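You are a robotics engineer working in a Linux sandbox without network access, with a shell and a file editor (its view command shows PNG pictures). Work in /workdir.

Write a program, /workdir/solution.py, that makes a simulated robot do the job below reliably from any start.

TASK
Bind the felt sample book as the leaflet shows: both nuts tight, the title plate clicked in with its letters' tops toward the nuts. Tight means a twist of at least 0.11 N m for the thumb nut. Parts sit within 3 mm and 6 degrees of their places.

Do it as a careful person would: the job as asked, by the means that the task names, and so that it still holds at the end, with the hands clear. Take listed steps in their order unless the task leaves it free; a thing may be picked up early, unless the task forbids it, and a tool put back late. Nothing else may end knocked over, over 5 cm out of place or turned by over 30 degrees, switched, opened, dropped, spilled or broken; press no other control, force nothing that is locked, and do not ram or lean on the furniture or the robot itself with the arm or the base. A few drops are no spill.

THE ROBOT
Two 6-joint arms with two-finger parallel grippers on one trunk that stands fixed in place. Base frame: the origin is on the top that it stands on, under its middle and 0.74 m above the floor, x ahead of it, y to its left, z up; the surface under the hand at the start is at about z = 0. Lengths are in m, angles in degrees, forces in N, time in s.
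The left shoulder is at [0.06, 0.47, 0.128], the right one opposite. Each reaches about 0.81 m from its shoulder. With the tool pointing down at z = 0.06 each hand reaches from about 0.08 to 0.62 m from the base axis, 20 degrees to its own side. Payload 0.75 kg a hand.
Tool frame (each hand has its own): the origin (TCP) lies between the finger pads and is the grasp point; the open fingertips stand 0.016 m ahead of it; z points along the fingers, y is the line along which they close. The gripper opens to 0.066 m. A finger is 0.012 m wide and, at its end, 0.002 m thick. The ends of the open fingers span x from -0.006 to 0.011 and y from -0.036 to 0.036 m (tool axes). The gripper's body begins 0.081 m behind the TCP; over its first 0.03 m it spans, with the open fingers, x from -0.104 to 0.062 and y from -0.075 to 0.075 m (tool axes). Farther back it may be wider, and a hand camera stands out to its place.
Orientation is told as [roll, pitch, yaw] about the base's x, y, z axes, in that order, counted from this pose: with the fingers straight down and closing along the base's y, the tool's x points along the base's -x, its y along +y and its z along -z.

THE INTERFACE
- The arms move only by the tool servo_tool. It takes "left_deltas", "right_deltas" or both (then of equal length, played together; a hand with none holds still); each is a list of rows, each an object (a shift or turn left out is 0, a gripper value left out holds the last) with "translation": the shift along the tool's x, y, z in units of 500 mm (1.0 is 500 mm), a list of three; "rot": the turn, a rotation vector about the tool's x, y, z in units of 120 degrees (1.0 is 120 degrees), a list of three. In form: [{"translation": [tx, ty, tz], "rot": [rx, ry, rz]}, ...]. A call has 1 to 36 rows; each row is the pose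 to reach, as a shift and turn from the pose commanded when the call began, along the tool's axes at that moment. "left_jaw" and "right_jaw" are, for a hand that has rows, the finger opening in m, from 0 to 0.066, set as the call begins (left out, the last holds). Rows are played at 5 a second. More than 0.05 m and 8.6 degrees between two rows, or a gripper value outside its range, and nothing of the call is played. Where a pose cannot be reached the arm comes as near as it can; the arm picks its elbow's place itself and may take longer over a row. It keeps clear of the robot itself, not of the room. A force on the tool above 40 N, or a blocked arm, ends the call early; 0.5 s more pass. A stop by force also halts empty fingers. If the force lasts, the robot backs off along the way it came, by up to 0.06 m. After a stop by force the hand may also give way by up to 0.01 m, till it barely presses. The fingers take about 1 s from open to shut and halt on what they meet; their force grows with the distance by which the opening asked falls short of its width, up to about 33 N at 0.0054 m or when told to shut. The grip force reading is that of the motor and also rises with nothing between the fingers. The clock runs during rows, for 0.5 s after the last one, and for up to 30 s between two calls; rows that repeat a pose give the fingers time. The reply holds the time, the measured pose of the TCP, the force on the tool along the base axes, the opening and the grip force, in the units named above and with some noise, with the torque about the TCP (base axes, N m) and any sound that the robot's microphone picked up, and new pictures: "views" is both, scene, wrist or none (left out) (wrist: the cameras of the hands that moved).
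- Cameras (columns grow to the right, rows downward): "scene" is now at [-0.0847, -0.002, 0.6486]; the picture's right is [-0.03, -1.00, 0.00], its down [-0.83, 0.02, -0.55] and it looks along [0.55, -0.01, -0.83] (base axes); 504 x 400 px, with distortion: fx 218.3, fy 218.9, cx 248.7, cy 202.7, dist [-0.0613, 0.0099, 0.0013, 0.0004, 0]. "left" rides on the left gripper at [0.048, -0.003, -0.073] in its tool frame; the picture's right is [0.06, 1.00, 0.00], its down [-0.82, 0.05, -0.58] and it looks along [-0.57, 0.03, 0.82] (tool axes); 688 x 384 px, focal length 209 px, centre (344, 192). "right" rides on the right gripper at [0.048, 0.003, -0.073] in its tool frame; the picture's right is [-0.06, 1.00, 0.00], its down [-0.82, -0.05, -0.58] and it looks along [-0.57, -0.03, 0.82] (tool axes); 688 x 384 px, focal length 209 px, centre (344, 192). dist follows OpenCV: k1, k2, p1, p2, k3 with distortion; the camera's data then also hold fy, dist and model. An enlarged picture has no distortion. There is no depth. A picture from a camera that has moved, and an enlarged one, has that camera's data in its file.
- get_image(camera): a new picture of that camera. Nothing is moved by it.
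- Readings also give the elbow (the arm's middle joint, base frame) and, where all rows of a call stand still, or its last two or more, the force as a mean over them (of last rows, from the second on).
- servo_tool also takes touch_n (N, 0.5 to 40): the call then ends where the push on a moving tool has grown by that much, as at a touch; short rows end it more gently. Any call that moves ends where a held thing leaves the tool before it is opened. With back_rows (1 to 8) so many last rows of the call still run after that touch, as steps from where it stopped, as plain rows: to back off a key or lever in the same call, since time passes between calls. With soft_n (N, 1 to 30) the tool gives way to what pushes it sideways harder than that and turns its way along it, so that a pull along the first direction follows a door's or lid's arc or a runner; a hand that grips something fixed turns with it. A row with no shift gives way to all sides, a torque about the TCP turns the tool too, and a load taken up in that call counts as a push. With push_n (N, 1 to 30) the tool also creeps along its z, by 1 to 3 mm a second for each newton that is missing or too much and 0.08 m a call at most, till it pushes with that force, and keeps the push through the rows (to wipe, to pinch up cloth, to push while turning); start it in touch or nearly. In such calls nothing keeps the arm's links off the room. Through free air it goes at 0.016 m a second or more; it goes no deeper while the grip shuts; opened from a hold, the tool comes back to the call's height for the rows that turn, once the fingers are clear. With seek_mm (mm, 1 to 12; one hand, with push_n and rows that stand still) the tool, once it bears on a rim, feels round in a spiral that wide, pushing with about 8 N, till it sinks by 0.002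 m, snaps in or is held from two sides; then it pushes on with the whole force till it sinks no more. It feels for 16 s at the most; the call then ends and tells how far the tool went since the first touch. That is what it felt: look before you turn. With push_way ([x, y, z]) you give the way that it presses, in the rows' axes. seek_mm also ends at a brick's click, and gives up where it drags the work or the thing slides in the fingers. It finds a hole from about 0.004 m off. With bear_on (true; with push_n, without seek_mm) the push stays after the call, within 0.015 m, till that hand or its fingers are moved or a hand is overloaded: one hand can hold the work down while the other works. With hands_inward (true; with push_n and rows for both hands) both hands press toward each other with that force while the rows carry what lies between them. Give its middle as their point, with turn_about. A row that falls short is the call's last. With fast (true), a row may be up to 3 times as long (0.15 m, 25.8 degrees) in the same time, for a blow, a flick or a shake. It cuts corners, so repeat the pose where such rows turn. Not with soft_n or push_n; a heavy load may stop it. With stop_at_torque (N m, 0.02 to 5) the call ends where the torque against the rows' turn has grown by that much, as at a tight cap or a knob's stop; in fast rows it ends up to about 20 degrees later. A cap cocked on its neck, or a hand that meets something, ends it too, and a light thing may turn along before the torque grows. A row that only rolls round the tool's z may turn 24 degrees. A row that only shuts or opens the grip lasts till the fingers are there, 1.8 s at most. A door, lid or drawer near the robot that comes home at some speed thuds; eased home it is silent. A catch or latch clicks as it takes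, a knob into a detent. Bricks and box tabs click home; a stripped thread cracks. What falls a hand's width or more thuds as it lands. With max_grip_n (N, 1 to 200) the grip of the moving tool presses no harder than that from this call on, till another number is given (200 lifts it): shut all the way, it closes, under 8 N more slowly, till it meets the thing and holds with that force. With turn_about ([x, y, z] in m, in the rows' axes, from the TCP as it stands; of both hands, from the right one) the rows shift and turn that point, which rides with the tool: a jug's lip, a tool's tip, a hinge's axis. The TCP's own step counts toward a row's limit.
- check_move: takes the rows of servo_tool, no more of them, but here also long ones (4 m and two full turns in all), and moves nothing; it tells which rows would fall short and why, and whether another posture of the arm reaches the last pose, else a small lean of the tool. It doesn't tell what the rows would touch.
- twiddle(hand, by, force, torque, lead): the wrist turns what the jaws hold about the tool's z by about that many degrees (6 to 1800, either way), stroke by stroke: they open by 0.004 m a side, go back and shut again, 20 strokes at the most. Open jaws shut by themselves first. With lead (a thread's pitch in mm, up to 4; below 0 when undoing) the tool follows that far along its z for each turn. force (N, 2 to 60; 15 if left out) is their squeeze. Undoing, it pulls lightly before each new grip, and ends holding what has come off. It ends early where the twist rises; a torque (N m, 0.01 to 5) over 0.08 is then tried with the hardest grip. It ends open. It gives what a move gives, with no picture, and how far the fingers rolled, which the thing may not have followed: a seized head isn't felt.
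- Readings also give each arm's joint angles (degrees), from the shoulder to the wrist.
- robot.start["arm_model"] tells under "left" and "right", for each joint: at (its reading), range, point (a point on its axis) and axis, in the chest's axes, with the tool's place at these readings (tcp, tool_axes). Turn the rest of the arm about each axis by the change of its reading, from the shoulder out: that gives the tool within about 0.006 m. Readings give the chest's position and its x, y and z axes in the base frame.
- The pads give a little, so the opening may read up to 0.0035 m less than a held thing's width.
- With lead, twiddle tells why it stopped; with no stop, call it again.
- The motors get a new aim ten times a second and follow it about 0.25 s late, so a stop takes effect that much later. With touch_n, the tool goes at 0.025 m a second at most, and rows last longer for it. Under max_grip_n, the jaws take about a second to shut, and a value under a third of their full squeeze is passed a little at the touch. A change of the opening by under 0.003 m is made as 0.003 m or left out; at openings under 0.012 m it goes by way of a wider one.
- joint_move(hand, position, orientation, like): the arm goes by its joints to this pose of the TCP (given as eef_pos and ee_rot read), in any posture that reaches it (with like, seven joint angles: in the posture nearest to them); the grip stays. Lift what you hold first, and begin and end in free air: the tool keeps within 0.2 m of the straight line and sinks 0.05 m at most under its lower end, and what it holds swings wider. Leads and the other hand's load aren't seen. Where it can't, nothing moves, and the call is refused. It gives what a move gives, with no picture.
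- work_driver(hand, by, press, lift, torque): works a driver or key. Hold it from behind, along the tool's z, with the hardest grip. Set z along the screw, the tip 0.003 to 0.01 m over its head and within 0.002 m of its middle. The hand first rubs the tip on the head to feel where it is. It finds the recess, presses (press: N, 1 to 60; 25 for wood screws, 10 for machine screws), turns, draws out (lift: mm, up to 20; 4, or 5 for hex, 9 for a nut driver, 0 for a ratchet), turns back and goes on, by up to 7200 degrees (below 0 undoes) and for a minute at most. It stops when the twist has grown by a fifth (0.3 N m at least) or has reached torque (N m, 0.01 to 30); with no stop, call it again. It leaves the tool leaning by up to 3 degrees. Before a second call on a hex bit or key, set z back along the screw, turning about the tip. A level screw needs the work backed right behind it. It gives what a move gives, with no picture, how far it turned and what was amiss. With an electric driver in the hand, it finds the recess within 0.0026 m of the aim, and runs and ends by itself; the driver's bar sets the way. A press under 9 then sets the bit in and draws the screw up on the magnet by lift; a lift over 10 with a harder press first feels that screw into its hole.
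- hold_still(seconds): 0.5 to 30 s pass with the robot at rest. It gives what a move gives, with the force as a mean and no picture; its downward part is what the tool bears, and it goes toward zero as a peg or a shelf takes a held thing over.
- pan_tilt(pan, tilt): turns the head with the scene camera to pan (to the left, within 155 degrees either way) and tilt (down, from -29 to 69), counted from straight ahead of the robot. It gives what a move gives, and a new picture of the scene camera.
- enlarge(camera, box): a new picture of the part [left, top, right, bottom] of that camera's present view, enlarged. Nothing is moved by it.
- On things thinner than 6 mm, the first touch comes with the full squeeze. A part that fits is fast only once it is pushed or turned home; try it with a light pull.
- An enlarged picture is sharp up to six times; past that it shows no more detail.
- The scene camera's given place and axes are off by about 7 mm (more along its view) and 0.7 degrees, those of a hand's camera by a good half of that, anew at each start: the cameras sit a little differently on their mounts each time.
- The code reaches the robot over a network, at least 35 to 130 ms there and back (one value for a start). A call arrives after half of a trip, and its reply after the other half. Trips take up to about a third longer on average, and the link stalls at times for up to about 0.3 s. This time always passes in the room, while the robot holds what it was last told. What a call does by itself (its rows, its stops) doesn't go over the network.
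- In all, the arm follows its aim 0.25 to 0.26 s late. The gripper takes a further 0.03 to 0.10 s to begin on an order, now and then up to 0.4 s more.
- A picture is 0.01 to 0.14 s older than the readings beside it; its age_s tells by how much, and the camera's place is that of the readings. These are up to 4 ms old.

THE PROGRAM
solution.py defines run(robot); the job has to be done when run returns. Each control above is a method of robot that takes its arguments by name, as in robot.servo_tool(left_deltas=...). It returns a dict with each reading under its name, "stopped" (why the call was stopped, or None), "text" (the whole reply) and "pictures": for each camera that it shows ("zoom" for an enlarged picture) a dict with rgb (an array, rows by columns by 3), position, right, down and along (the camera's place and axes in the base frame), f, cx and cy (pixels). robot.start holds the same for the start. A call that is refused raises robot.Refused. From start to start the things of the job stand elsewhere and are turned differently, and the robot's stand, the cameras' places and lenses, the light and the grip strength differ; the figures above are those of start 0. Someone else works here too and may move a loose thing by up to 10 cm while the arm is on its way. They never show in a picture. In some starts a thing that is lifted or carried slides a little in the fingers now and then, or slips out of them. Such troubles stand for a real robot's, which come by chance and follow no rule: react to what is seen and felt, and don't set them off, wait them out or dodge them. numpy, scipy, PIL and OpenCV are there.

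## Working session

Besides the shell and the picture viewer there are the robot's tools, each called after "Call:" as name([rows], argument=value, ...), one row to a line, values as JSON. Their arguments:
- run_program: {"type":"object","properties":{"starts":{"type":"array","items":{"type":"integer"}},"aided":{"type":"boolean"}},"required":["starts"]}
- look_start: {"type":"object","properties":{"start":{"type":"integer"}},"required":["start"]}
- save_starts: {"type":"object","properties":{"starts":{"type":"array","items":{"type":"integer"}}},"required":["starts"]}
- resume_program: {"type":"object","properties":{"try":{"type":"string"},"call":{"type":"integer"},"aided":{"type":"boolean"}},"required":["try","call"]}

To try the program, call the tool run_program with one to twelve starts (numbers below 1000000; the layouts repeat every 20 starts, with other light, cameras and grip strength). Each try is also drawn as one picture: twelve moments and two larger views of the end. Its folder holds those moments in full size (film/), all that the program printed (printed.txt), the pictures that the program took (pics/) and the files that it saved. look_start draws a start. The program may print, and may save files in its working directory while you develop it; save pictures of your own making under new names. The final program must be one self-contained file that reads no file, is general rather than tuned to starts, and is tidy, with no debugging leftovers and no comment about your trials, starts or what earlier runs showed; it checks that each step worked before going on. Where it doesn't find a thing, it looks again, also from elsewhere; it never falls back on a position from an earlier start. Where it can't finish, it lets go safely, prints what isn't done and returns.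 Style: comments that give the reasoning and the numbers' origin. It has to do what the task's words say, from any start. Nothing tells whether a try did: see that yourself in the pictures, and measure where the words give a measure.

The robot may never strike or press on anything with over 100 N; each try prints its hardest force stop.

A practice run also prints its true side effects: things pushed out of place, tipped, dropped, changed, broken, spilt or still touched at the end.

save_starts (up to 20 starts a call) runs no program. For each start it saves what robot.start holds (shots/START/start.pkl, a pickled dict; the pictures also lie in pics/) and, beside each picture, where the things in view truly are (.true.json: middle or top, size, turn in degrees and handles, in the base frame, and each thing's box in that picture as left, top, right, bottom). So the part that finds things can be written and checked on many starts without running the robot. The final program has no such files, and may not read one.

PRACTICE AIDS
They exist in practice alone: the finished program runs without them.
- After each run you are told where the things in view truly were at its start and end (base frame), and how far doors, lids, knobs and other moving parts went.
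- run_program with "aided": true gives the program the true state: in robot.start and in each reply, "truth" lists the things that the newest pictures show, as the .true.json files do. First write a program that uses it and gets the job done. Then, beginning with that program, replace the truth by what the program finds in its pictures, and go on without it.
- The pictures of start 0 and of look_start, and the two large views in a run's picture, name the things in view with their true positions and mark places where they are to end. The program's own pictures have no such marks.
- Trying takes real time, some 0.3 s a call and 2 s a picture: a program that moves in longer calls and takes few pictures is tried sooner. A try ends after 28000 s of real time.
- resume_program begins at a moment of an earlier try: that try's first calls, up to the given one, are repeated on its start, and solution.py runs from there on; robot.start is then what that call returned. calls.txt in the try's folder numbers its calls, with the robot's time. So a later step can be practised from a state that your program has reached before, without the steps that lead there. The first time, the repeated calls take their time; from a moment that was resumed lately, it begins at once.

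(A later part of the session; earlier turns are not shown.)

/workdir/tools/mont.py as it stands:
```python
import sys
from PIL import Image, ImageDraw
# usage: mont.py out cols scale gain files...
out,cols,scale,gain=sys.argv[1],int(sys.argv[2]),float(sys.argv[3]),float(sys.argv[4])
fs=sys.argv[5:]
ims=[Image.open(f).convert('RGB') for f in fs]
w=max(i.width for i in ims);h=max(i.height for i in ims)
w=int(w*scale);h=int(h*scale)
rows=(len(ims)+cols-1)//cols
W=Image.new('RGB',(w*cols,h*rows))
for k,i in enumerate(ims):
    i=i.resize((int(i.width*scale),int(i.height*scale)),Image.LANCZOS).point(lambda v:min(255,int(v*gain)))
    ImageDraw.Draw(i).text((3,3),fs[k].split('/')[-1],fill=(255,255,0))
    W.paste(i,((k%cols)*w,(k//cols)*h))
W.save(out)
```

Call:
run_program(starts=[266,267,268,269,271,272,273,274,275,276,277,290])

```text
start 266: the program ran to its end; ended at 896 s after 720 calls; force stops 0; side effects: none; picture: runs/079_start266/film.png
truly, at the start (base frame, m): green sample leaf middle [0.275, 0.114, 0.022], turned -90.0 degrees; spacer strip middle [0.275, 0.275, 0.022], turned -90.0 degrees; blue sample leaf middle [0.455, -0.236, 0.022], turned -90.0 degrees; spacer strip middle [0.365, 0.275, 0.022], turned -90.0 degrees; red sample leaf middle [0.455, 0.114, 0.022], turned -90.0 degrees; spacer strip middle [0.455, 0.275, 0.022], turned -90.0 degrees; yellow sample leaf middle [0.275, -0.236, 0.022], turned -90.0 degrees; spacer strip middle [0.275, -0.395, 0.022], turned -90.0 degrees; pink sample leaf middle [0.365, 0.114, 0.022], turned -90.0 degrees; spacer strip middle [0.365, -0.395, 0.022], turned -90.0 degrees; front cover middle [0.365, -0.231, 0.023], turned -90.0 degrees; thumb nut middle [0.423, -0.029,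 0.019], turned -172.0 degrees; thumb nut middle [0.387, -0.145, 0.019], turned 150.0 degrees; title plate middle [0.465, -0.06, 0.023], turned -90.0 degrees; back cover middle [0.305, -0.06, 0.033], turned -90.0 degrees; sample book kit board middle [0.365, -0.06, 0.01], turned -90.0 degrees
truly, at the end (base frame, m): green sample leaf middle [0.304, -0.063, 0.019], turned -91.0 degrees; spacer strip middle [0.322, -0.062, 0.02], turned -91.0 degrees; blue sample leaf middle [0.304, -0.062, 0.024], turned -91.0 degrees; red sample leaf middle [0.304, -0.063, 0.029], turned -90.0 degrees; spacer strip middle [0.324, -0.062, 0.03], turned -91.0 degrees; yellow sample leaf middle [0.304, -0.063, 0.034], turned -90.0 degrees; spacer strip middle [0.323, -0.061, 0.035], turned -91.0 degrees; pink sample leaf middle [0.304, -0.063, 0.039], turned -91.0 degrees; spacer strip middle [0.323, -0.062, 0.04], turned -90.0 degrees; front cover middle [0.305, -0.058, 0.044], turned -90.0 degrees; thumb nut middle [0.323, -0.021, 0.051], turned 168.0 degrees; thumb nut middle [0.322, -0.101, 0.051], turned 123.0 degrees; title plate middle [0.296, -0.057, 0.048], turned -91.0 degrees; back cover middle [0.305, -0.061, 0.033], turned -90.0 degrees; sample book kit board middle [0.365, -0.06, 0.01], turned -90.0 degrees
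title plate: it is not where it was
The book is bound.

start 267: the program ran to its end; ended at 1037 s after 780 calls; force stops 0; side effects: none; picture: runs/079_start267/film.png
truly, at the start (base frame, m): green sample leaf middle [0.275, 0.164, 0.022], turned -90.0 degrees; spacer strip middle [0.275, 0.325, 0.022], turned -90.0 degrees; blue sample leaf middle [0.455, -0.186, 0.022], turned -90.0 degrees; spacer strip middle [0.365, 0.325, 0.022], turned -90.0 degrees; red sample leaf middle [0.455, 0.164, 0.022], turned -90.0 degrees; spacer strip middle [0.455, 0.325, 0.022], turned -90.0 degrees; yellow sample leaf middle [0.275, -0.186, 0.022], turned -90.0 degrees; spacer strip middle [0.275, -0.345, 0.022], turned -90.0 degrees; pink sample leaf middle [0.365, 0.164, 0.022], turned -90.0 degrees; spacer strip middle [0.365, -0.345, 0.022], turned -90.0 degrees; front cover middle [0.365, -0.181, 0.023], turned -90.0 degrees; thumb nut middle [0.449, 0.06, 0.019], turned -132.0 degrees; thumb nut middle [0.4, 0.072, 0.019], turned -149.0 degrees; title plate middle [0.465, -0.01, 0.023], turned -90.0 degrees; back cover middle [0.305, -0.01, 0.033], turned -90.0 degrees; sample book kit board middle [0.365, -0.01, 0.01], turned -90.0 degrees
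truly, at the end (base frame, m): green sample leaf middle [0.304, -0.013, 0.019], turned -90.0 degrees; blue sample leaf middle [0.304, -0.012, 0.024], turned -90.0 degrees; spacer strip middle [0.323, -0.011, 0.025], turned -90.0 degrees; red sample leaf middle [0.304, -0.012, 0.029], turned -90.0 degrees; spacer strip middle [0.323, -0.011, 0.03], turned -90.0 degrees; yellow sample leaf middle [0.304, -0.013, 0.034], turned -90.0 degrees; spacer strip middle [0.323, -0.011, 0.035], turned -90.0 degrees; pink sample leaf middle [0.305, -0.012, 0.039], turned -90.0 degrees; spacer strip middle [0.323, -0.011, 0.04], turned -90.0 degrees; front cover middle [0.305, -0.008, 0.044], turned -90.0 degrees; thumb nut middle [0.322, 0.029, 0.051], turned -176.0 degrees; thumb nut middle [0.322, -0.051, 0.051], turned 160.0 degrees; title plate middle [0.296, -0.008, 0.048], turned -91.0 degrees; back cover middle [0.304, -0.011, 0.033], turned -90.0 degrees; sample book kit board middle [0.365, -0.01, 0.01], turned -90.0 degrees
title plate: it is not in the fingers as it should be
The book is bound.

start 268: the program ran to its end; ended at 1013 s after 792 calls; force stops 0; side effects: none; picture: runs/079_start268/film.png
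truly, at the start (base frame, m): green sample leaf middle [0.275, 0.164, 0.022], turned -90.0 degrees; spacer strip middle [0.275, 0.325, 0.022], turned -90.0 degrees; blue sample leaf middle [0.455, -0.186, 0.022], turned -90.0 degrees; spacer strip middle [0.365, 0.325, 0.022], turned -90.0 degrees; red sample leaf middle [0.455, 0.164, 0.022], turned -90.0 degrees; spacer strip middle [0.455, 0.325, 0.022], turned -90.0 degrees; yellow sample leaf middle [0.275, -0.186, 0.022], turned -90.0 degrees; spacer strip middle [0.275, -0.345, 0.022], turned -90.0 degrees; pink sample leaf middle [0.365, 0.164, 0.022], turned -90.0 degrees; spacer strip middle [0.365, -0.345, 0.022], turned -90.0 degrees; front cover middle [0.365, -0.181, 0.023], turned -90.0 degrees; thumb nut middle [0.485, 0.068, 0.019], turned 78.0 degrees; thumb nut middle [0.43, -0.072, 0.019], turned -56.0 degrees; title plate middle [0.465, -0.01, 0.023], turned -90.0 degrees; back cover middle [0.305, -0.01, 0.033], turned -90.0 degrees; sample book kit board middle [0.365, -0.01, 0.01], turned -90.0 degrees
truly, at the end (base frame, m): green sample leaf middle [0.304, -0.012, 0.019], turned -90.0 degrees; blue sample leaf middle [0.304, -0.011, 0.024], turned -90.0 degrees; red sample leaf middle [0.304, -0.011, 0.029], turned -90.0 degrees; yellow sample leaf middle [0.304, -0.012, 0.034], turned -90.0 degrees; pink sample leaf middle [0.304, -0.012, 0.039], turned -90.0 degrees; front cover middle [0.304, -0.007, 0.044], turned -90.0 degrees; thumb nut middle [0.323, 0.029, 0.051], turned 17.0 degrees; thumb nut middle [0.322, -0.051, 0.051], turned -101.0 degrees; title plate middle [0.295, -0.007, 0.048], turned -91.0 degrees; back cover middle [0.305, -0.011, 0.033], turned -90.0 degrees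; sample book kit board middle [0.365, -0.01, 0.01], turned -90.0 degrees
The book is bound.

start 269: the program ran to its end; ended at 1044 s after 777 calls; force stops 0; side effects: none; picture: runs/079_start269/film.png
truly, at the start (base frame, m): green sample leaf middle [0.275, 0.164, 0.022], turned -90.0 degrees; spacer strip middle [0.275, 0.325, 0.022], turned -90.0 degrees; blue sample leaf middle [0.455, -0.186, 0.022], turned -90.0 degrees; spacer strip middle [0.365, 0.325, 0.022], turned -90.0 degrees; red sample leaf middle [0.455, 0.164, 0.022], turned -90.0 degrees; spacer strip middle [0.455, 0.325, 0.022], turned -90.0 degrees; yellow sample leaf middle [0.275, -0.186, 0.022], turned -90.0 degrees; spacer strip middle [0.275, -0.345, 0.022], turned -90.0 degrees; pink sample leaf middle [0.365, 0.164, 0.022], turned -90.0 degrees; spacer strip middle [0.365, -0.345, 0.022], turned -90.0 degrees; front cover middle [0.365, -0.181, 0.023], turned -90.0 degrees; thumb nut middle [0.5, -0.034, 0.019], turned 167.0 degrees; thumb nut middle [0.432, -0.089, 0.019], turned -44.0 degrees; title plate middle [0.465, -0.01, 0.023], turned -90.0 degrees; back cover middle [0.305, -0.01, 0.033], turned -90.0 degrees; sample book kit board middle [0.365, -0.01, 0.01], turned -90.0 degrees
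truly, at the end (base frame, m): green sample leaf middle [0.305, -0.013, 0.019], turned -90.0 degrees; blue sample leaf middle [0.305, -0.013, 0.024], turned -90.0 degrees; red sample leaf middle [0.305, -0.013, 0.029], turned -90.0 degrees; yellow sample leaf middle [0.305, -0.012, 0.034], turned -90.0 degrees; pink sample leaf middle [0.305, -0.012, 0.039], turned -90.0 degrees; front cover middle [0.305, -0.007, 0.044], turned -90.0 degrees; thumb nut middle [0.323, 0.029, 0.051], turned -170.0 degrees; thumb nut middle [0.322, -0.051, 0.051], turned -88.0 degrees; title plate middle [0.296, -0.007, 0.048], turned -91.0 degrees; back cover middle [0.305, -0.011, 0.033], turned -90.0 degrees; sample book kit board middle [0.365, -0.01, 0.01], turned -90.0 degrees
The book is bound.

start 271: the program ran to its end; ended at 999 s after 747 calls; force stops 0; side effects: none; picture: runs/079_start271/film.png
truly, at the start (base frame, m): green sample leaf middle [0.275, 0.214, 0.022], turned -90.0 degrees; spacer strip middle [0.275, 0.375, 0.022], turned -90.0 degrees; blue sample leaf middle [0.455, -0.136, 0.022], turned -90.0 degrees; spacer strip middle [0.365, 0.375, 0.022], turned -90.0 degrees; red sample leaf middle [0.455, 0.214, 0.022], turned -90.0 degrees; spacer strip middle [0.455, 0.375, 0.022], turned -90.0 degrees; yellow sample leaf middle [0.275, -0.136, 0.022], turned -90.0 degrees; spacer strip middle [0.275, -0.295, 0.022], turned -90.0 degrees; pink sample leaf middle [0.365, 0.214, 0.022], turned -90.0 degrees; spacer strip middle [0.365, -0.295, 0.022], turned -90.0 degrees; front cover middle [0.365, -0.131, 0.023], turned -90.0 degrees; thumb nut middle [0.386, -0.031, 0.019], turned 52.0 degrees; thumb nut middle [0.475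, -0.044, 0.019], turned -7.0 degrees; title plate middle [0.465, 0.04, 0.023], turned -90.0 degrees; back cover middle [0.305, 0.04, 0.033], turned -90.0 degrees; sample book kit board middle [0.365, 0.04, 0.01], turned -90.0 degrees
truly, at the end (base frame, m): green sample leaf middle [0.304, 0.038, 0.019], turned -90.0 degrees; spacer strip middle [0.323, 0.039, 0.02], turned -90.0 degrees; blue sample leaf middle [0.305, 0.039, 0.024], turned -90.0 degrees; spacer strip middle [0.323, 0.039, 0.025], turned -90.0 degrees; red sample leaf middle [0.305, 0.038, 0.029], turned -91.0 degrees; spacer strip middle [0.323, 0.04, 0.03], turned -90.0 degrees; yellow sample leaf middle [0.305, 0.039, 0.034], turned -90.0 degrees; spacer strip middle [0.323, 0.04, 0.035], turned -90.0 degrees; pink sample leaf middle [0.305, 0.038, 0.039], turned -90.0 degrees; spacer strip middle [0.322, 0.04, 0.04], turned -91.0 degrees; front cover middle [0.305, 0.043, 0.044], turned -90.0 degrees; thumb nut middle [0.323, -0.001, 0.051], turned 27.0 degrees; thumb nut middle [0.323, 0.079, 0.051], turned -23.0 degrees; title plate middle [0.296, 0.043, 0.048], turned -90.0 degrees; back cover middle [0.305, 0.039, 0.033], turned -90.0 degrees; sample book kit board middle [0.365, 0.04, 0.01], turned -90.0 degrees
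The book is bound.

start 272: the program ran to its end; ended at 1239 s after 982 calls; force stops 0; side effects: none; picture: runs/079_start272/film.png
truly, at the start (base frame, m): green sample leaf middle [0.275, 0.164, 0.022], turned -90.0 degrees; spacer strip middle [0.275, 0.325, 0.022], turned -90.0 degrees; blue sample leaf middle [0.455, -0.186, 0.022], turned -90.0 degrees; spacer strip middle [0.365, 0.325, 0.022], turned -90.0 degrees; red sample leaf middle [0.455, 0.164, 0.022], turned -90.0 degrees; spacer strip middle [0.455, 0.325, 0.022], turned -90.0 degrees; yellow sample leaf middle [0.275, -0.186, 0.022], turned -90.0 degrees; spacer strip middle [0.275, -0.345, 0.022], turned -90.0 degrees; pink sample leaf middle [0.365, 0.164, 0.022], turned -90.0 degrees; spacer strip middle [0.365, -0.345, 0.022], turned -90.0 degrees; front cover middle [0.365, -0.181, 0.023], turned -90.0 degrees; thumb nut middle [0.477, -0.079, 0.019], turned 68.0 degrees; thumb nut middle [0.437, 0.047, 0.019], turned 71.0 degrees; title plate middle [0.465, -0.01, 0.023], turned -90.0 degrees; back cover middle [0.305, -0.01, 0.033], turned -90.0 degrees; sample book kit board middle [0.365, -0.01, 0.01], turned -90.0 degrees
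truly, at the end (base frame, m): green sample leaf middle [0.304, -0.01, 0.019], turned -91.0 degrees; blue sample leaf middle [0.304, -0.01, 0.024], turned -90.0 degrees; red sample leaf middle [0.305, -0.01, 0.029], turned -90.0 degrees; yellow sample leaf middle [0.304, -0.01, 0.034], turned -90.0 degrees; pink sample leaf middle [0.304, -0.01, 0.039], turned -90.0 degrees; front cover middle [0.304, -0.004, 0.044], turned -90.0 degrees; thumb nut middle [0.322, -0.049, 0.051], turned 135.0 degrees; thumb nut middle [0.323, 0.031, 0.051], turned 13.0 degrees; title plate middle [0.295, -0.004, 0.048], turned -90.0 degrees; back cover middle [0.304, -0.009, 0.033], turned -90.0 degrees; sample book kit board middle [0.365, -0.01, 0.01], turned -90.0 degrees
spacer 2: it is not in the fingers as it should be
The book is bound.

start 273: the program ran to its end; ended at 1326 s after 1092 calls; force stops 0; side effects: none; picture: runs/079_start273/film.png
truly, at the start (base frame, m): green sample leaf middle [0.275, 0.164, 0.022], turned -90.0 degrees; spacer strip middle [0.275, 0.325, 0.022], turned -90.0 degrees; blue sample leaf middle [0.455, -0.186, 0.022], turned -90.0 degrees; spacer strip middle [0.365, 0.325, 0.022], turned -90.0 degrees; red sample leaf middle [0.455, 0.164, 0.022], turned -90.0 degrees; spacer strip middle [0.455, 0.325, 0.022], turned -90.0 degrees; yellow sample leaf middle [0.275, -0.186, 0.022], turned -90.0 degrees; spacer strip middle [0.275, -0.345, 0.022], turned -90.0 degrees; pink sample leaf middle [0.365, 0.164, 0.022], turned -90.0 degrees; spacer strip middle [0.365, -0.345, 0.022], turned -90.0 degrees; front cover middle [0.365, -0.181, 0.023], turned -90.0 degrees; thumb nut middle [0.478, 0.058, 0.019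], turned -97.0 degrees; thumb nut middle [0.361, -0.031, 0.019], turned -80.0 degrees; title plate middle [0.465, -0.01, 0.023], turned -90.0 degrees; back cover middle [0.305, -0.01, 0.033], turned -90.0 degrees; sample book kit board middle [0.365, -0.01, 0.01], turned -90.0 degrees
truly, at the end (base frame, m): green sample leaf middle [0.305, -0.013, 0.019], turned -90.0 degrees; blue sample leaf middle [0.305, -0.013, 0.024], turned -90.0 degrees; red sample leaf middle [0.306, -0.013, 0.029], turned -90.0 degrees; yellow sample leaf middle [0.305, -0.013, 0.034], turned -90.0 degrees; front cover middle [0.306, -0.007, 0.044], turned -90.0 degrees; thumb nut middle [0.323, 0.028, 0.051], turned -164.0 degrees; thumb nut middle [0.323, -0.052, 0.051], turned -87.0 degrees; title plate middle [0.297, -0.007, 0.048], turned -91.0 degrees; back cover middle [0.305, -0.012, 0.033], turned -90.0 degrees; sample book kit board middle [0.365, -0.011, 0.01], turned -90.0 degrees
The book is bound.

start 274: the program ran to its end; ended at 887 s after 690 calls; force stops 0; side effects: none; picture: runs/079_start274/film.png
truly, at the start (base frame, m): green sample leaf middle [0.275, 0.114, 0.022], turned -90.0 degrees; spacer strip middle [0.275, 0.275, 0.022], turned -90.0 degrees; blue sample leaf middle [0.455, -0.236, 0.022], turned -90.0 degrees; spacer strip middle [0.365, 0.275, 0.022], turned -90.0 degrees; red sample leaf middle [0.455, 0.114, 0.022], turned -90.0 degrees; spacer strip middle [0.455, 0.275, 0.022], turned -90.0 degrees; yellow sample leaf middle [0.275, -0.236, 0.022], turned -90.0 degrees; spacer strip middle [0.275, -0.395, 0.022], turned -90.0 degrees; pink sample leaf middle [0.365, 0.114, 0.022], turned -90.0 degrees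; spacer strip middle [0.365, -0.395, 0.022], turned -90.0 degrees; front cover middle [0.365, -0.231, 0.023], turned -90.0 degrees; thumb nut middle [0.406, -0.14, 0.019], turned -26.0 degrees; thumb nut middle [0.448, -0.005, 0.019], turned -163.0 degrees; title plate middle [0.465, -0.06, 0.023], turned -90.0 degrees; back cover middle [0.305, -0.06, 0.033], turned -90.0 degrees; sample book kit board middle [0.365, -0.06, 0.01], turned -90.0 degrees
truly, at the end (base frame, m): green sample leaf middle [0.304, -0.063, 0.019], turned -91.0 degrees; spacer strip middle [0.324, -0.061, 0.02], turned -91.0 degrees; blue sample leaf middle [0.304, -0.062, 0.024], turned -90.0 degrees; spacer strip middle [0.324, -0.061, 0.025], turned -91.0 degrees; red sample leaf middle [0.305, -0.062, 0.029], turned -91.0 degrees; spacer strip middle [0.324, -0.061, 0.03], turned -91.0 degrees; yellow sample leaf middle [0.305, -0.061, 0.034], turned -91.0 degrees; spacer strip middle [0.322, -0.061, 0.035], turned -91.0 degrees; pink sample leaf middle [0.304, -0.062, 0.039], turned -91.0 degrees; spacer strip middle [0.324, -0.061, 0.04], turned -91.0 degrees; front cover middle [0.306, -0.057, 0.044], turned -90.0 degrees; thumb nut middle [0.323, -0.101, 0.051], turned -54.0 degrees; thumb nut middle [0.323, -0.021, 0.051], turned 177.0 degrees; title plate middle [0.297, -0.057, 0.048], turned -91.0 degrees; back cover middle [0.305, -0.061, 0.033], turned -91.0 degrees; sample book kit board middle [0.365, -0.06, 0.01], turned -90.0 degrees
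The book is bound.

start 275: the program ran to its end; ended at 913 s after 727 calls; force stops 0; side effects: none; picture: runs/079_start275/film.png
truly, at the start (base frame, m): green sample leaf middle [0.225, 0.214, 0.022], turned -90.0 degrees; spacer strip middle [0.225, 0.375, 0.022], turned -90.0 degrees; blue sample leaf middle [0.405, -0.136, 0.022], turned -90.0 degrees; spacer strip middle [0.315, 0.375, 0.022], turned -90.0 degrees; red sample leaf middle [0.405, 0.214, 0.022], turned -90.0 degrees; spacer strip middle [0.405, 0.375, 0.022], turned -90.0 degrees; yellow sample leaf middle [0.225, -0.136, 0.022], turned -90.0 degrees; spacer strip middle [0.225, -0.295, 0.022], turned -90.0 degrees; pink sample leaf middle [0.315, 0.214, 0.022], turned -90.0 degrees; spacer strip middle [0.315, -0.295, 0.022], turned -90.0 degrees; front cover middle [0.315, -0.131, 0.023], turned -90.0 degrees; thumb nut middle [0.361, 0.122, 0.019], turned -5.0 degrees; thumb nut middle [0.308, -0.005, 0.019], turned 48.0 degrees; title plate middle [0.415, 0.04, 0.023], turned -90.0 degrees; sample book kit board middle [0.315, 0.04, 0.01], turned -90.0 degrees; back cover middle [0.255, 0.04, 0.033], turned -90.0 degrees
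truly, at the end (base frame, m): green sample leaf middle [0.256, 0.039, 0.019], turned -90.0 degrees; spacer strip middle [0.275, 0.041, 0.02], turned -90.0 degrees; blue sample leaf middle [0.255, 0.04, 0.024], turned -90.0 degrees; spacer strip middle [0.274, 0.04, 0.025], turned -90.0 degrees; red sample leaf middle [0.255, 0.039, 0.029], turned -90.0 degrees; spacer strip middle [0.275, 0.04, 0.03], turned -90.0 degrees; yellow sample leaf middle [0.256, 0.039, 0.034], turned -90.0 degrees; spacer strip middle [0.275, 0.04, 0.035], turned -90.0 degrees; pink sample leaf middle [0.256, 0.04, 0.039], turned -90.0 degrees; spacer strip middle [0.274, 0.04, 0.04], turned -90.0 degrees; front cover middle [0.257, 0.044, 0.044], turned -90.0 degrees; thumb nut middle [0.274, 0.081, 0.051], turned -61.0 degrees; thumb nut middle [0.274, 0.001, 0.051], turned 74.0 degrees; title plate middle [0.248, 0.044, 0.048], turned -90.0 degrees; back cover middle [0.256, 0.041, 0.033], turned -90.0 degrees; sample book kit board middle [0.315, 0.04, 0.01], turned -90.0 degrees
The book is bound.

start 276: the program ran to its end; ended at 1154 s after 871 calls; force stops 0; side effects: none; picture: runs/079_start276/film.png
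truly, at the start (base frame, m): green sample leaf middle [0.275, 0.164, 0.022], turned -90.0 degrees; spacer strip middle [0.275, 0.325, 0.022], turned -90.0 degrees; blue sample leaf middle [0.455, -0.186, 0.022], turned -90.0 degrees; spacer strip middle [0.365, 0.325, 0.022], turned -90.0 degrees; red sample leaf middle [0.455, 0.164, 0.022], turned -90.0 degrees; spacer strip middle [0.455, 0.325, 0.022], turned -90.0 degrees; yellow sample leaf middle [0.275, -0.186, 0.022], turned -90.0 degrees; spacer strip middle [0.275, -0.345, 0.022], turned -90.0 degrees; pink sample leaf middle [0.365, 0.164, 0.022], turned -90.0 degrees; spacer strip middle [0.365, -0.345, 0.022], turned -90.0 degrees; front cover middle [0.365, -0.181, 0.023], turned -90.0 degrees; thumb nut middle [0.367, -0.071, 0.019], turned -84.0 degrees; thumb nut middle [0.428, 0.046, 0.019], turned 131.0 degrees; title plate middle [0.465, -0.01, 0.023], turned -90.0 degrees; back cover middle [0.305, -0.01, 0.033], turned -90.0 degrees; sample book kit board middle [0.365, -0.01, 0.01], turned -90.0 degrees
truly, at the end (base frame, m): green sample leaf middle [0.304, -0.011, 0.019], turned -90.0 degrees; blue sample leaf middle [0.304, -0.012, 0.024], turned -90.0 degrees; red sample leaf middle [0.304, -0.012, 0.029], turned -90.0 degrees; yellow sample leaf middle [0.304, -0.013, 0.034], turned -90.0 degrees; pink sample leaf middle [0.304, -0.012, 0.039], turned -90.0 degrees; front cover middle [0.304, -0.007, 0.044], turned -90.0 degrees; thumb nut middle [0.323, -0.051, 0.051], turned -44.0 degrees; thumb nut middle [0.323, 0.029, 0.051], turned 107.0 degrees; title plate middle [0.295, -0.007, 0.048], turned -91.0 degrees; back cover middle [0.305, -0.011, 0.033], turned -90.0 degrees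; sample book kit board middle [0.365, -0.01, 0.01], turned -90.0 degrees
green leaf: stopped in row 11 (left hand): the held thing left the tool; the commanded pose is now the measured one
green leaf: it lay badly and has been moved
front cover: the book is not where it was
thumb nut: it is not where it was
The book is bound.

start 277: the program ran to its end; ended at 909 s after 720 calls; force stops 0; side effects: none; picture: runs/079_start277/film.png
truly, at the start (base frame, m): green sample leaf middle [0.275, 0.114, 0.022], turned -90.0 degrees; spacer strip middle [0.275, 0.275, 0.022], turned -90.0 degrees; blue sample leaf middle [0.455, -0.236, 0.022], turned -90.0 degrees; spacer strip middle [0.365, 0.275, 0.022], turned -90.0 degrees; red sample leaf middle [0.455, 0.114, 0.022], turned -90.0 degrees; spacer strip middle [0.455, 0.275, 0.022], turned -90.0 degrees; yellow sample leaf middle [0.275, -0.236, 0.022], turned -90.0 degrees; spacer strip middle [0.275, -0.395, 0.022], turned -90.0 degrees; pink sample leaf middle [0.365, 0.114, 0.022], turned -90.0 degrees; spacer strip middle [0.365, -0.395, 0.022], turned -90.0 degrees; front cover middle [0.365, -0.231, 0.023], turned -90.0 degrees; thumb nut middle [0.432, -0.141, 0.019], turned 155.0 degrees; thumb nut middle [0.422, -0.062, 0.019], turned 122.0 degrees; title plate middle [0.465, -0.06, 0.023], turned -90.0 degrees; back cover middle [0.305, -0.06, 0.033], turned -90.0 degrees; sample book kit board middle [0.365, -0.06, 0.01], turned -90.0 degrees
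truly, at the end (base frame, m): green sample leaf middle [0.304, -0.062, 0.019], turned -90.0 degrees; spacer strip middle [0.323, -0.061, 0.02], turned -90.0 degrees; blue sample leaf middle [0.304, -0.061, 0.024], turned -90.0 degrees; red sample leaf middle [0.305, -0.061, 0.029], turned -90.0 degrees; spacer strip middle [0.323, -0.061, 0.03], turned -90.0 degrees; yellow sample leaf middle [0.305, -0.062, 0.034], turned -90.0 degrees; spacer strip middle [0.322, -0.061, 0.035], turned -90.0 degrees; pink sample leaf middle [0.304, -0.062, 0.039], turned -90.0 degrees; spacer strip middle [0.322, -0.062, 0.04], turned -90.0 degrees; front cover middle [0.305, -0.057, 0.044], turned -90.0 degrees; thumb nut middle [0.322, -0.101, 0.051], turned 144.0 degrees; thumb nut middle [0.322, -0.021, 0.051], turned 96.0 degrees; title plate middle [0.296, -0.057, 0.048], turned -91.0 degrees; back cover middle [0.304, -0.061, 0.033], turned -90.0 degrees; sample book kit board middle [0.365, -0.06, 0.01], turned -90.0 degrees
The book is bound.

start 290: the program ran to its end; ended at 1473 s after 1109 calls; force stops 0; side effects: none; picture: runs/079_start290/film.png
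truly, at the start (base frame, m): green sample leaf middle [0.275, 0.214, 0.022], turned -90.0 degrees; spacer strip middle [0.275, 0.375, 0.022], turned -90.0 degrees; blue sample leaf middle [0.455, -0.136, 0.022], turned -90.0 degrees; spacer strip middle [0.365, 0.375, 0.022], turned -90.0 degrees; red sample leaf middle [0.455, 0.214, 0.022], turned -90.0 degrees; spacer strip middle [0.455, 0.375, 0.022], turned -90.0 degrees; yellow sample leaf middle [0.275, -0.136, 0.022], turned -90.0 degrees; spacer strip middle [0.275, -0.295, 0.022], turned -90.0 degrees; pink sample leaf middle [0.365, 0.214, 0.022], turned -90.0 degrees; spacer strip middle [0.365, -0.295, 0.022], turned -90.0 degrees; front cover middle [0.365, -0.131, 0.023], turned -90.0 degrees; thumb nut middle [0.524, -0.004, 0.011], turned 2.0 degrees; thumb nut middle [0.397, 0.106, 0.019], turned 6.0 degrees; title plate middle [0.465, 0.04, 0.023], turned -90.0 degrees; back cover middle [0.305, 0.04, 0.033], turned -90.0 degrees; sample book kit board middle [0.365, 0.04, 0.01], turned -90.0 degrees
truly, at the end (base frame, m): green sample leaf middle [0.303, 0.041, 0.019], turned -90.0 degrees; blue sample leaf middle [0.304, 0.04, 0.024], turned -90.0 degrees; red sample leaf middle [0.303, 0.04, 0.029], turned -90.0 degrees; yellow sample leaf middle [0.303, 0.04, 0.034], turned -90.0 degrees; pink sample leaf middle [0.303, 0.04, 0.039], turned -90.0 degrees; front cover middle [0.303, 0.046, 0.044], turned -90.0 degrees; thumb nut middle [0.322, 0.081, 0.051], turned 54.0 degrees; thumb nut middle [0.322, 0.001, 0.051], turned -45.0 degrees; title plate middle [0.272, 0.047, 0.022], turned -88.0 degrees; back cover middle [0.304, 0.041, 0.033], turned -90.0 degrees; sample book kit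 board middle [0.365, 0.041, 0.01], turned -90.0 degrees
thumb nut: it lay tipped and has been turned
thumb nut: it lay tipped and has been turned
thumb nut: it lay tipped and has been turned
thumb nut: it lay tipped and has been turned
title plate: the fingers missed it
title plate: it lay badly and has been moved
title plate: it lies face down
title plate: it lies face down
title plate: it lies face down
title plate: it is not where it was
title plate: it lies face down
title plate: it is not where it was
title plate: it lies face down
title plate: it lies face down
title plate: it lies face down
title plate: it is not where it was
title plate: it lies face down
title plate: it lies face down
title plate: it lies face down
title plate: it lies face down
Stopped: the title plate does not go in place. Not done: title plate
```

```bash
cd /workdir; ls runs/079_start290 ; ls runs/079_start290/pics | tail -75 | tr '\n' ' '; echo; tail -260 runs/079_start290/calls.txt | head -150 | cut -c1-170
```

```text
calls.txt
film
film.png
pics
printed.txt
solution.py
661_left.png 675_left.json 675_left.png 689_left.json 689_left.png 707_left.json 707_left.png 721_left.json 721_left.png 735_left.json 735_left.png 753_left.json 753_left.png 760_left.json 760_left.png 766_left.json 766_left.png 768_left.json 768_left.png 776_zoom.json 776_zoom.png 778_zoom.json 778_zoom.png 784_zoom.json 784_zoom.png 787_zoom.json 787_zoom.png 789_left.json 789_left.png 792_left.json 792_left.png 795_left.json 795_left.png 798_left.json 798_left.png 800_left.json 800_left.png 805_left.json 805_left.png 822_left.json 822_left.png 833_left.json 833_left.png 850_left.json 850_left.png 854_left.json 854_left.png 871_left.json 871_left.png 886_left.json 886_left.png 890_left.json 890_left.png 904_left.json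 904_left.png 921_left.json 921_left.png 939_left.json 939_left.png 950_left.json 950_left.png 956_left.json 956_left.png 962_left.json 962_left.png 964_zoom.json 964_zoom.png 966_left.json 966_left.png 988_zoom.json 988_zoom.png 990_zoom.json 990_zoom.png 999_zoom.json 999_zoom.png 
850 1155.6 s servo_tool
851 1156.6 s servo_tool
852 1157.6 s servo_tool
853 1158.7 s servo_tool
854 1159.8 s servo_tool
855 1160.6 s servo_tool
856 1161.4 s servo_tool
857 1162.2 s servo_tool
858 1163.2 s servo_tool
859 1164.0 s servo_tool
860 1165.5 s servo_tool
861 1168.7 s servo_tool
862 1168.8 s get_image
863 1170.5 s servo_tool
864 1171.3 s servo_tool
865 1172.3 s servo_tool
866 1173.3 s servo_tool
867 1174.1 s servo_tool
868 1174.9 s servo_tool
869 1175.7 s servo_tool
870 1176.5 s servo_tool
871 1177.3 s servo_tool
872 1178.4 s servo_tool
873 1179.4 s servo_tool
874 1180.4 s servo_tool
875 1181.4 s servo_tool
876 1182.4 s servo_tool
877 1183.2 s servo_tool
878 1185.1 s servo_tool
879 1188.3 s servo_tool
880 1188.4 s get_image
881 1189.6 s servo_tool
882 1190.4 s servo_tool
883 1191.4 s servo_tool
884 1192.4 s servo_tool
885 1193.4 s servo_tool
886 1194.3 s servo_tool
887 1195.1 s servo_tool
888 1196.1 s servo_tool
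889 1197.6 s servo_tool
890 1197.7 s get_image
891 1198.9 s servo_tool
892 1199.7 s servo_tool
893 1200.5 s servo_tool
894 1201.5 s servo_tool
895 1202.3 s servo_tool
896 1202.4 s get_image
897 1204.1 s servo_tool
898 1205.0 s servo_tool
899 1205.8 s servo_tool
900 1206.8 s servo_tool
901 1208.6 s servo_tool
902 1208.7 s get_image
903 1214.5 s servo_tool
904 1214.6 s enlarge
905 1218.2 s servo_tool
906 1218.3 s get_image
907 1219.7 s servo_tool
908 1220.9 s servo_tool
909 1222.2 s servo_tool
910 1223.4 s servo_tool
911 1224.6 s servo_tool
912 1225.8 s servo_tool
913 1227.1 s servo_tool
914 1228.3 s servo_tool
915 1229.5 s servo_tool
916 1230.7 s servo_tool
917 1231.9 s servo_tool
918 1233.1 s servo_tool
919 1234.3 s servo_tool
920 1235.7 s servo_tool
921 1237.0 s servo_tool
922 1238.3 s servo_tool
923 1239.5 s servo_tool
924 1240.7 s servo_tool
925 1242.2 s servo_tool
926 1243.2 s servo_tool
927 1246.4 s servo_tool
928 1246.5 s enlarge
929 1248.2 s servo_tool
930 1248.3 s enlarge
931 1250.3 s servo_tool
932 1251.5 s servo_tool
933 1252.9 s servo_tool
934 1254.2 s servo_tool
935 1255.4 s servo_tool
936 1256.6 s servo_tool
937 1257.9 s servo_tool
938 1258.0 s enlarge
939 1259.7 s servo_tool
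940 1261.3 s servo_tool
941 1261.5 s enlarge
942 1263.6 s servo_tool
943 1265.3 s servo_tool
944 1266.5 s servo_tool
945 1267.8 s servo_tool
946 1269.0 s servo_tool
947 1270.2 s servo_tool
948 1271.4 s servo_tool
949 1272.6 s servo_tool
950 1273.8 s servo_tool
951 1275.1 s servo_tool
952 1276.3 s servo_tool
953 1277.5 s servo_tool
954 1278.7 s servo_tool
955 1280.0 s servo_tool
956 1281.6 s servo_tool
957 1283.4 s servo_tool
958 1283.5 s enlarge
959 1285.7 s servo_tool
960 1287.0 s servo_tool
961 1288.2 s servo_tool
962 1289.4 s servo_tool
963 1290.6 s servo_tool
964 1291.8 s servo_tool
965 1293.0 s servo_tool
966 1294.2 s servo_tool
967 1295.4 s servo_tool
968 1296.7 s servo_tool
969 1297.9 s servo_tool
970 1299.1 s servo_tool
971 1300.1 s servo_tool
972 1301.4 s servo_tool
973 1303.2 s servo_tool
974 1304.0 s joint_move
975 1306.7 s servo_tool
976 1306.8 s enlarge
977 1308.5 s servo_tool
978 1308.6 s enlarge
979 1315.8 s servo_tool
980 1315.9 s get_image
981 1317.6 s servo_tool
982 1318.8 s servo_tool
983 1320.0 s servo_tool
984 1321.2 s servo_tool
985 1322.4 s servo_tool
986 1323.7 s servo_tool
987 1324.9 s servo_tool
988 1326.1 s servo_tool
989 1327.4 s servo_tool
990 1328.6 s servo_tool
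991 1333.5 s servo_tool
992 1335.1 s servo_tool
993 1336.1 s servo_tool
994 1337.8 s servo_tool
995 1339.6 s servo_tool
996 1340.4 s joint_move
997 1346.3 s servo_tool
998 1346.4 s enlarge
999 1348.1 s servo_tool
```

```bash
cd /workdir; ls runs/079_start273/pics | tail -8; P=runs/079_start273/pics; python tools/mont.py /tmp/m.png 2 1 1.5 $(ls $P/*.png | sort -t/ -k4 -n | tail -6)
```

```text
977_right.json
977_right.png
980_right.json
980_right.png
983_right.json
983_right.png
985_right.json
985_right.png
```

View /tmp/m.png

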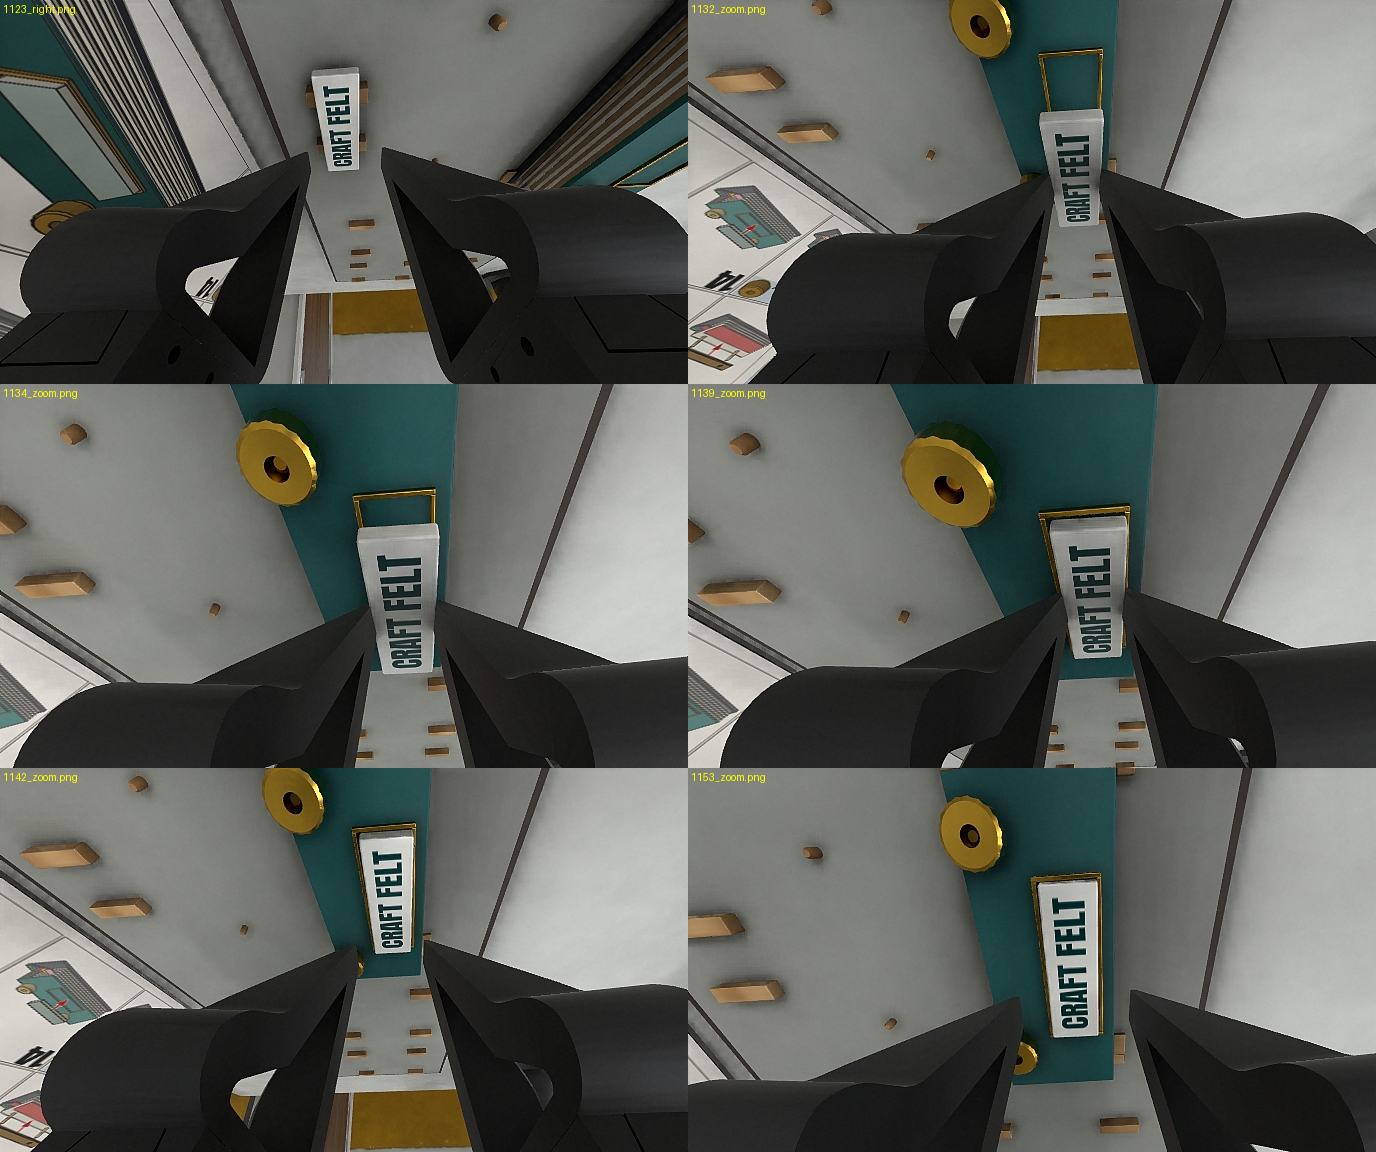

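```bash
cd /workdir; P=runs/079_start290/pics; ls $P/*.png | sort -t/ -k4 -n | awk -F/ '{split($4,a,"_"); if (a[1]>=960) print}' > /tmp/l.txt; wc -l /tmp/l.txt; python tools/mont.py /tmp/m.png 3 0.9 1.5 $(head -15 /tmp/l.txt); python tools/mont.py /tmp/m2.png 3 0.9 1.5 $(sed -n 16,27p /tmp/l.txt)
```

```text
39 /tmp/l.txt
```

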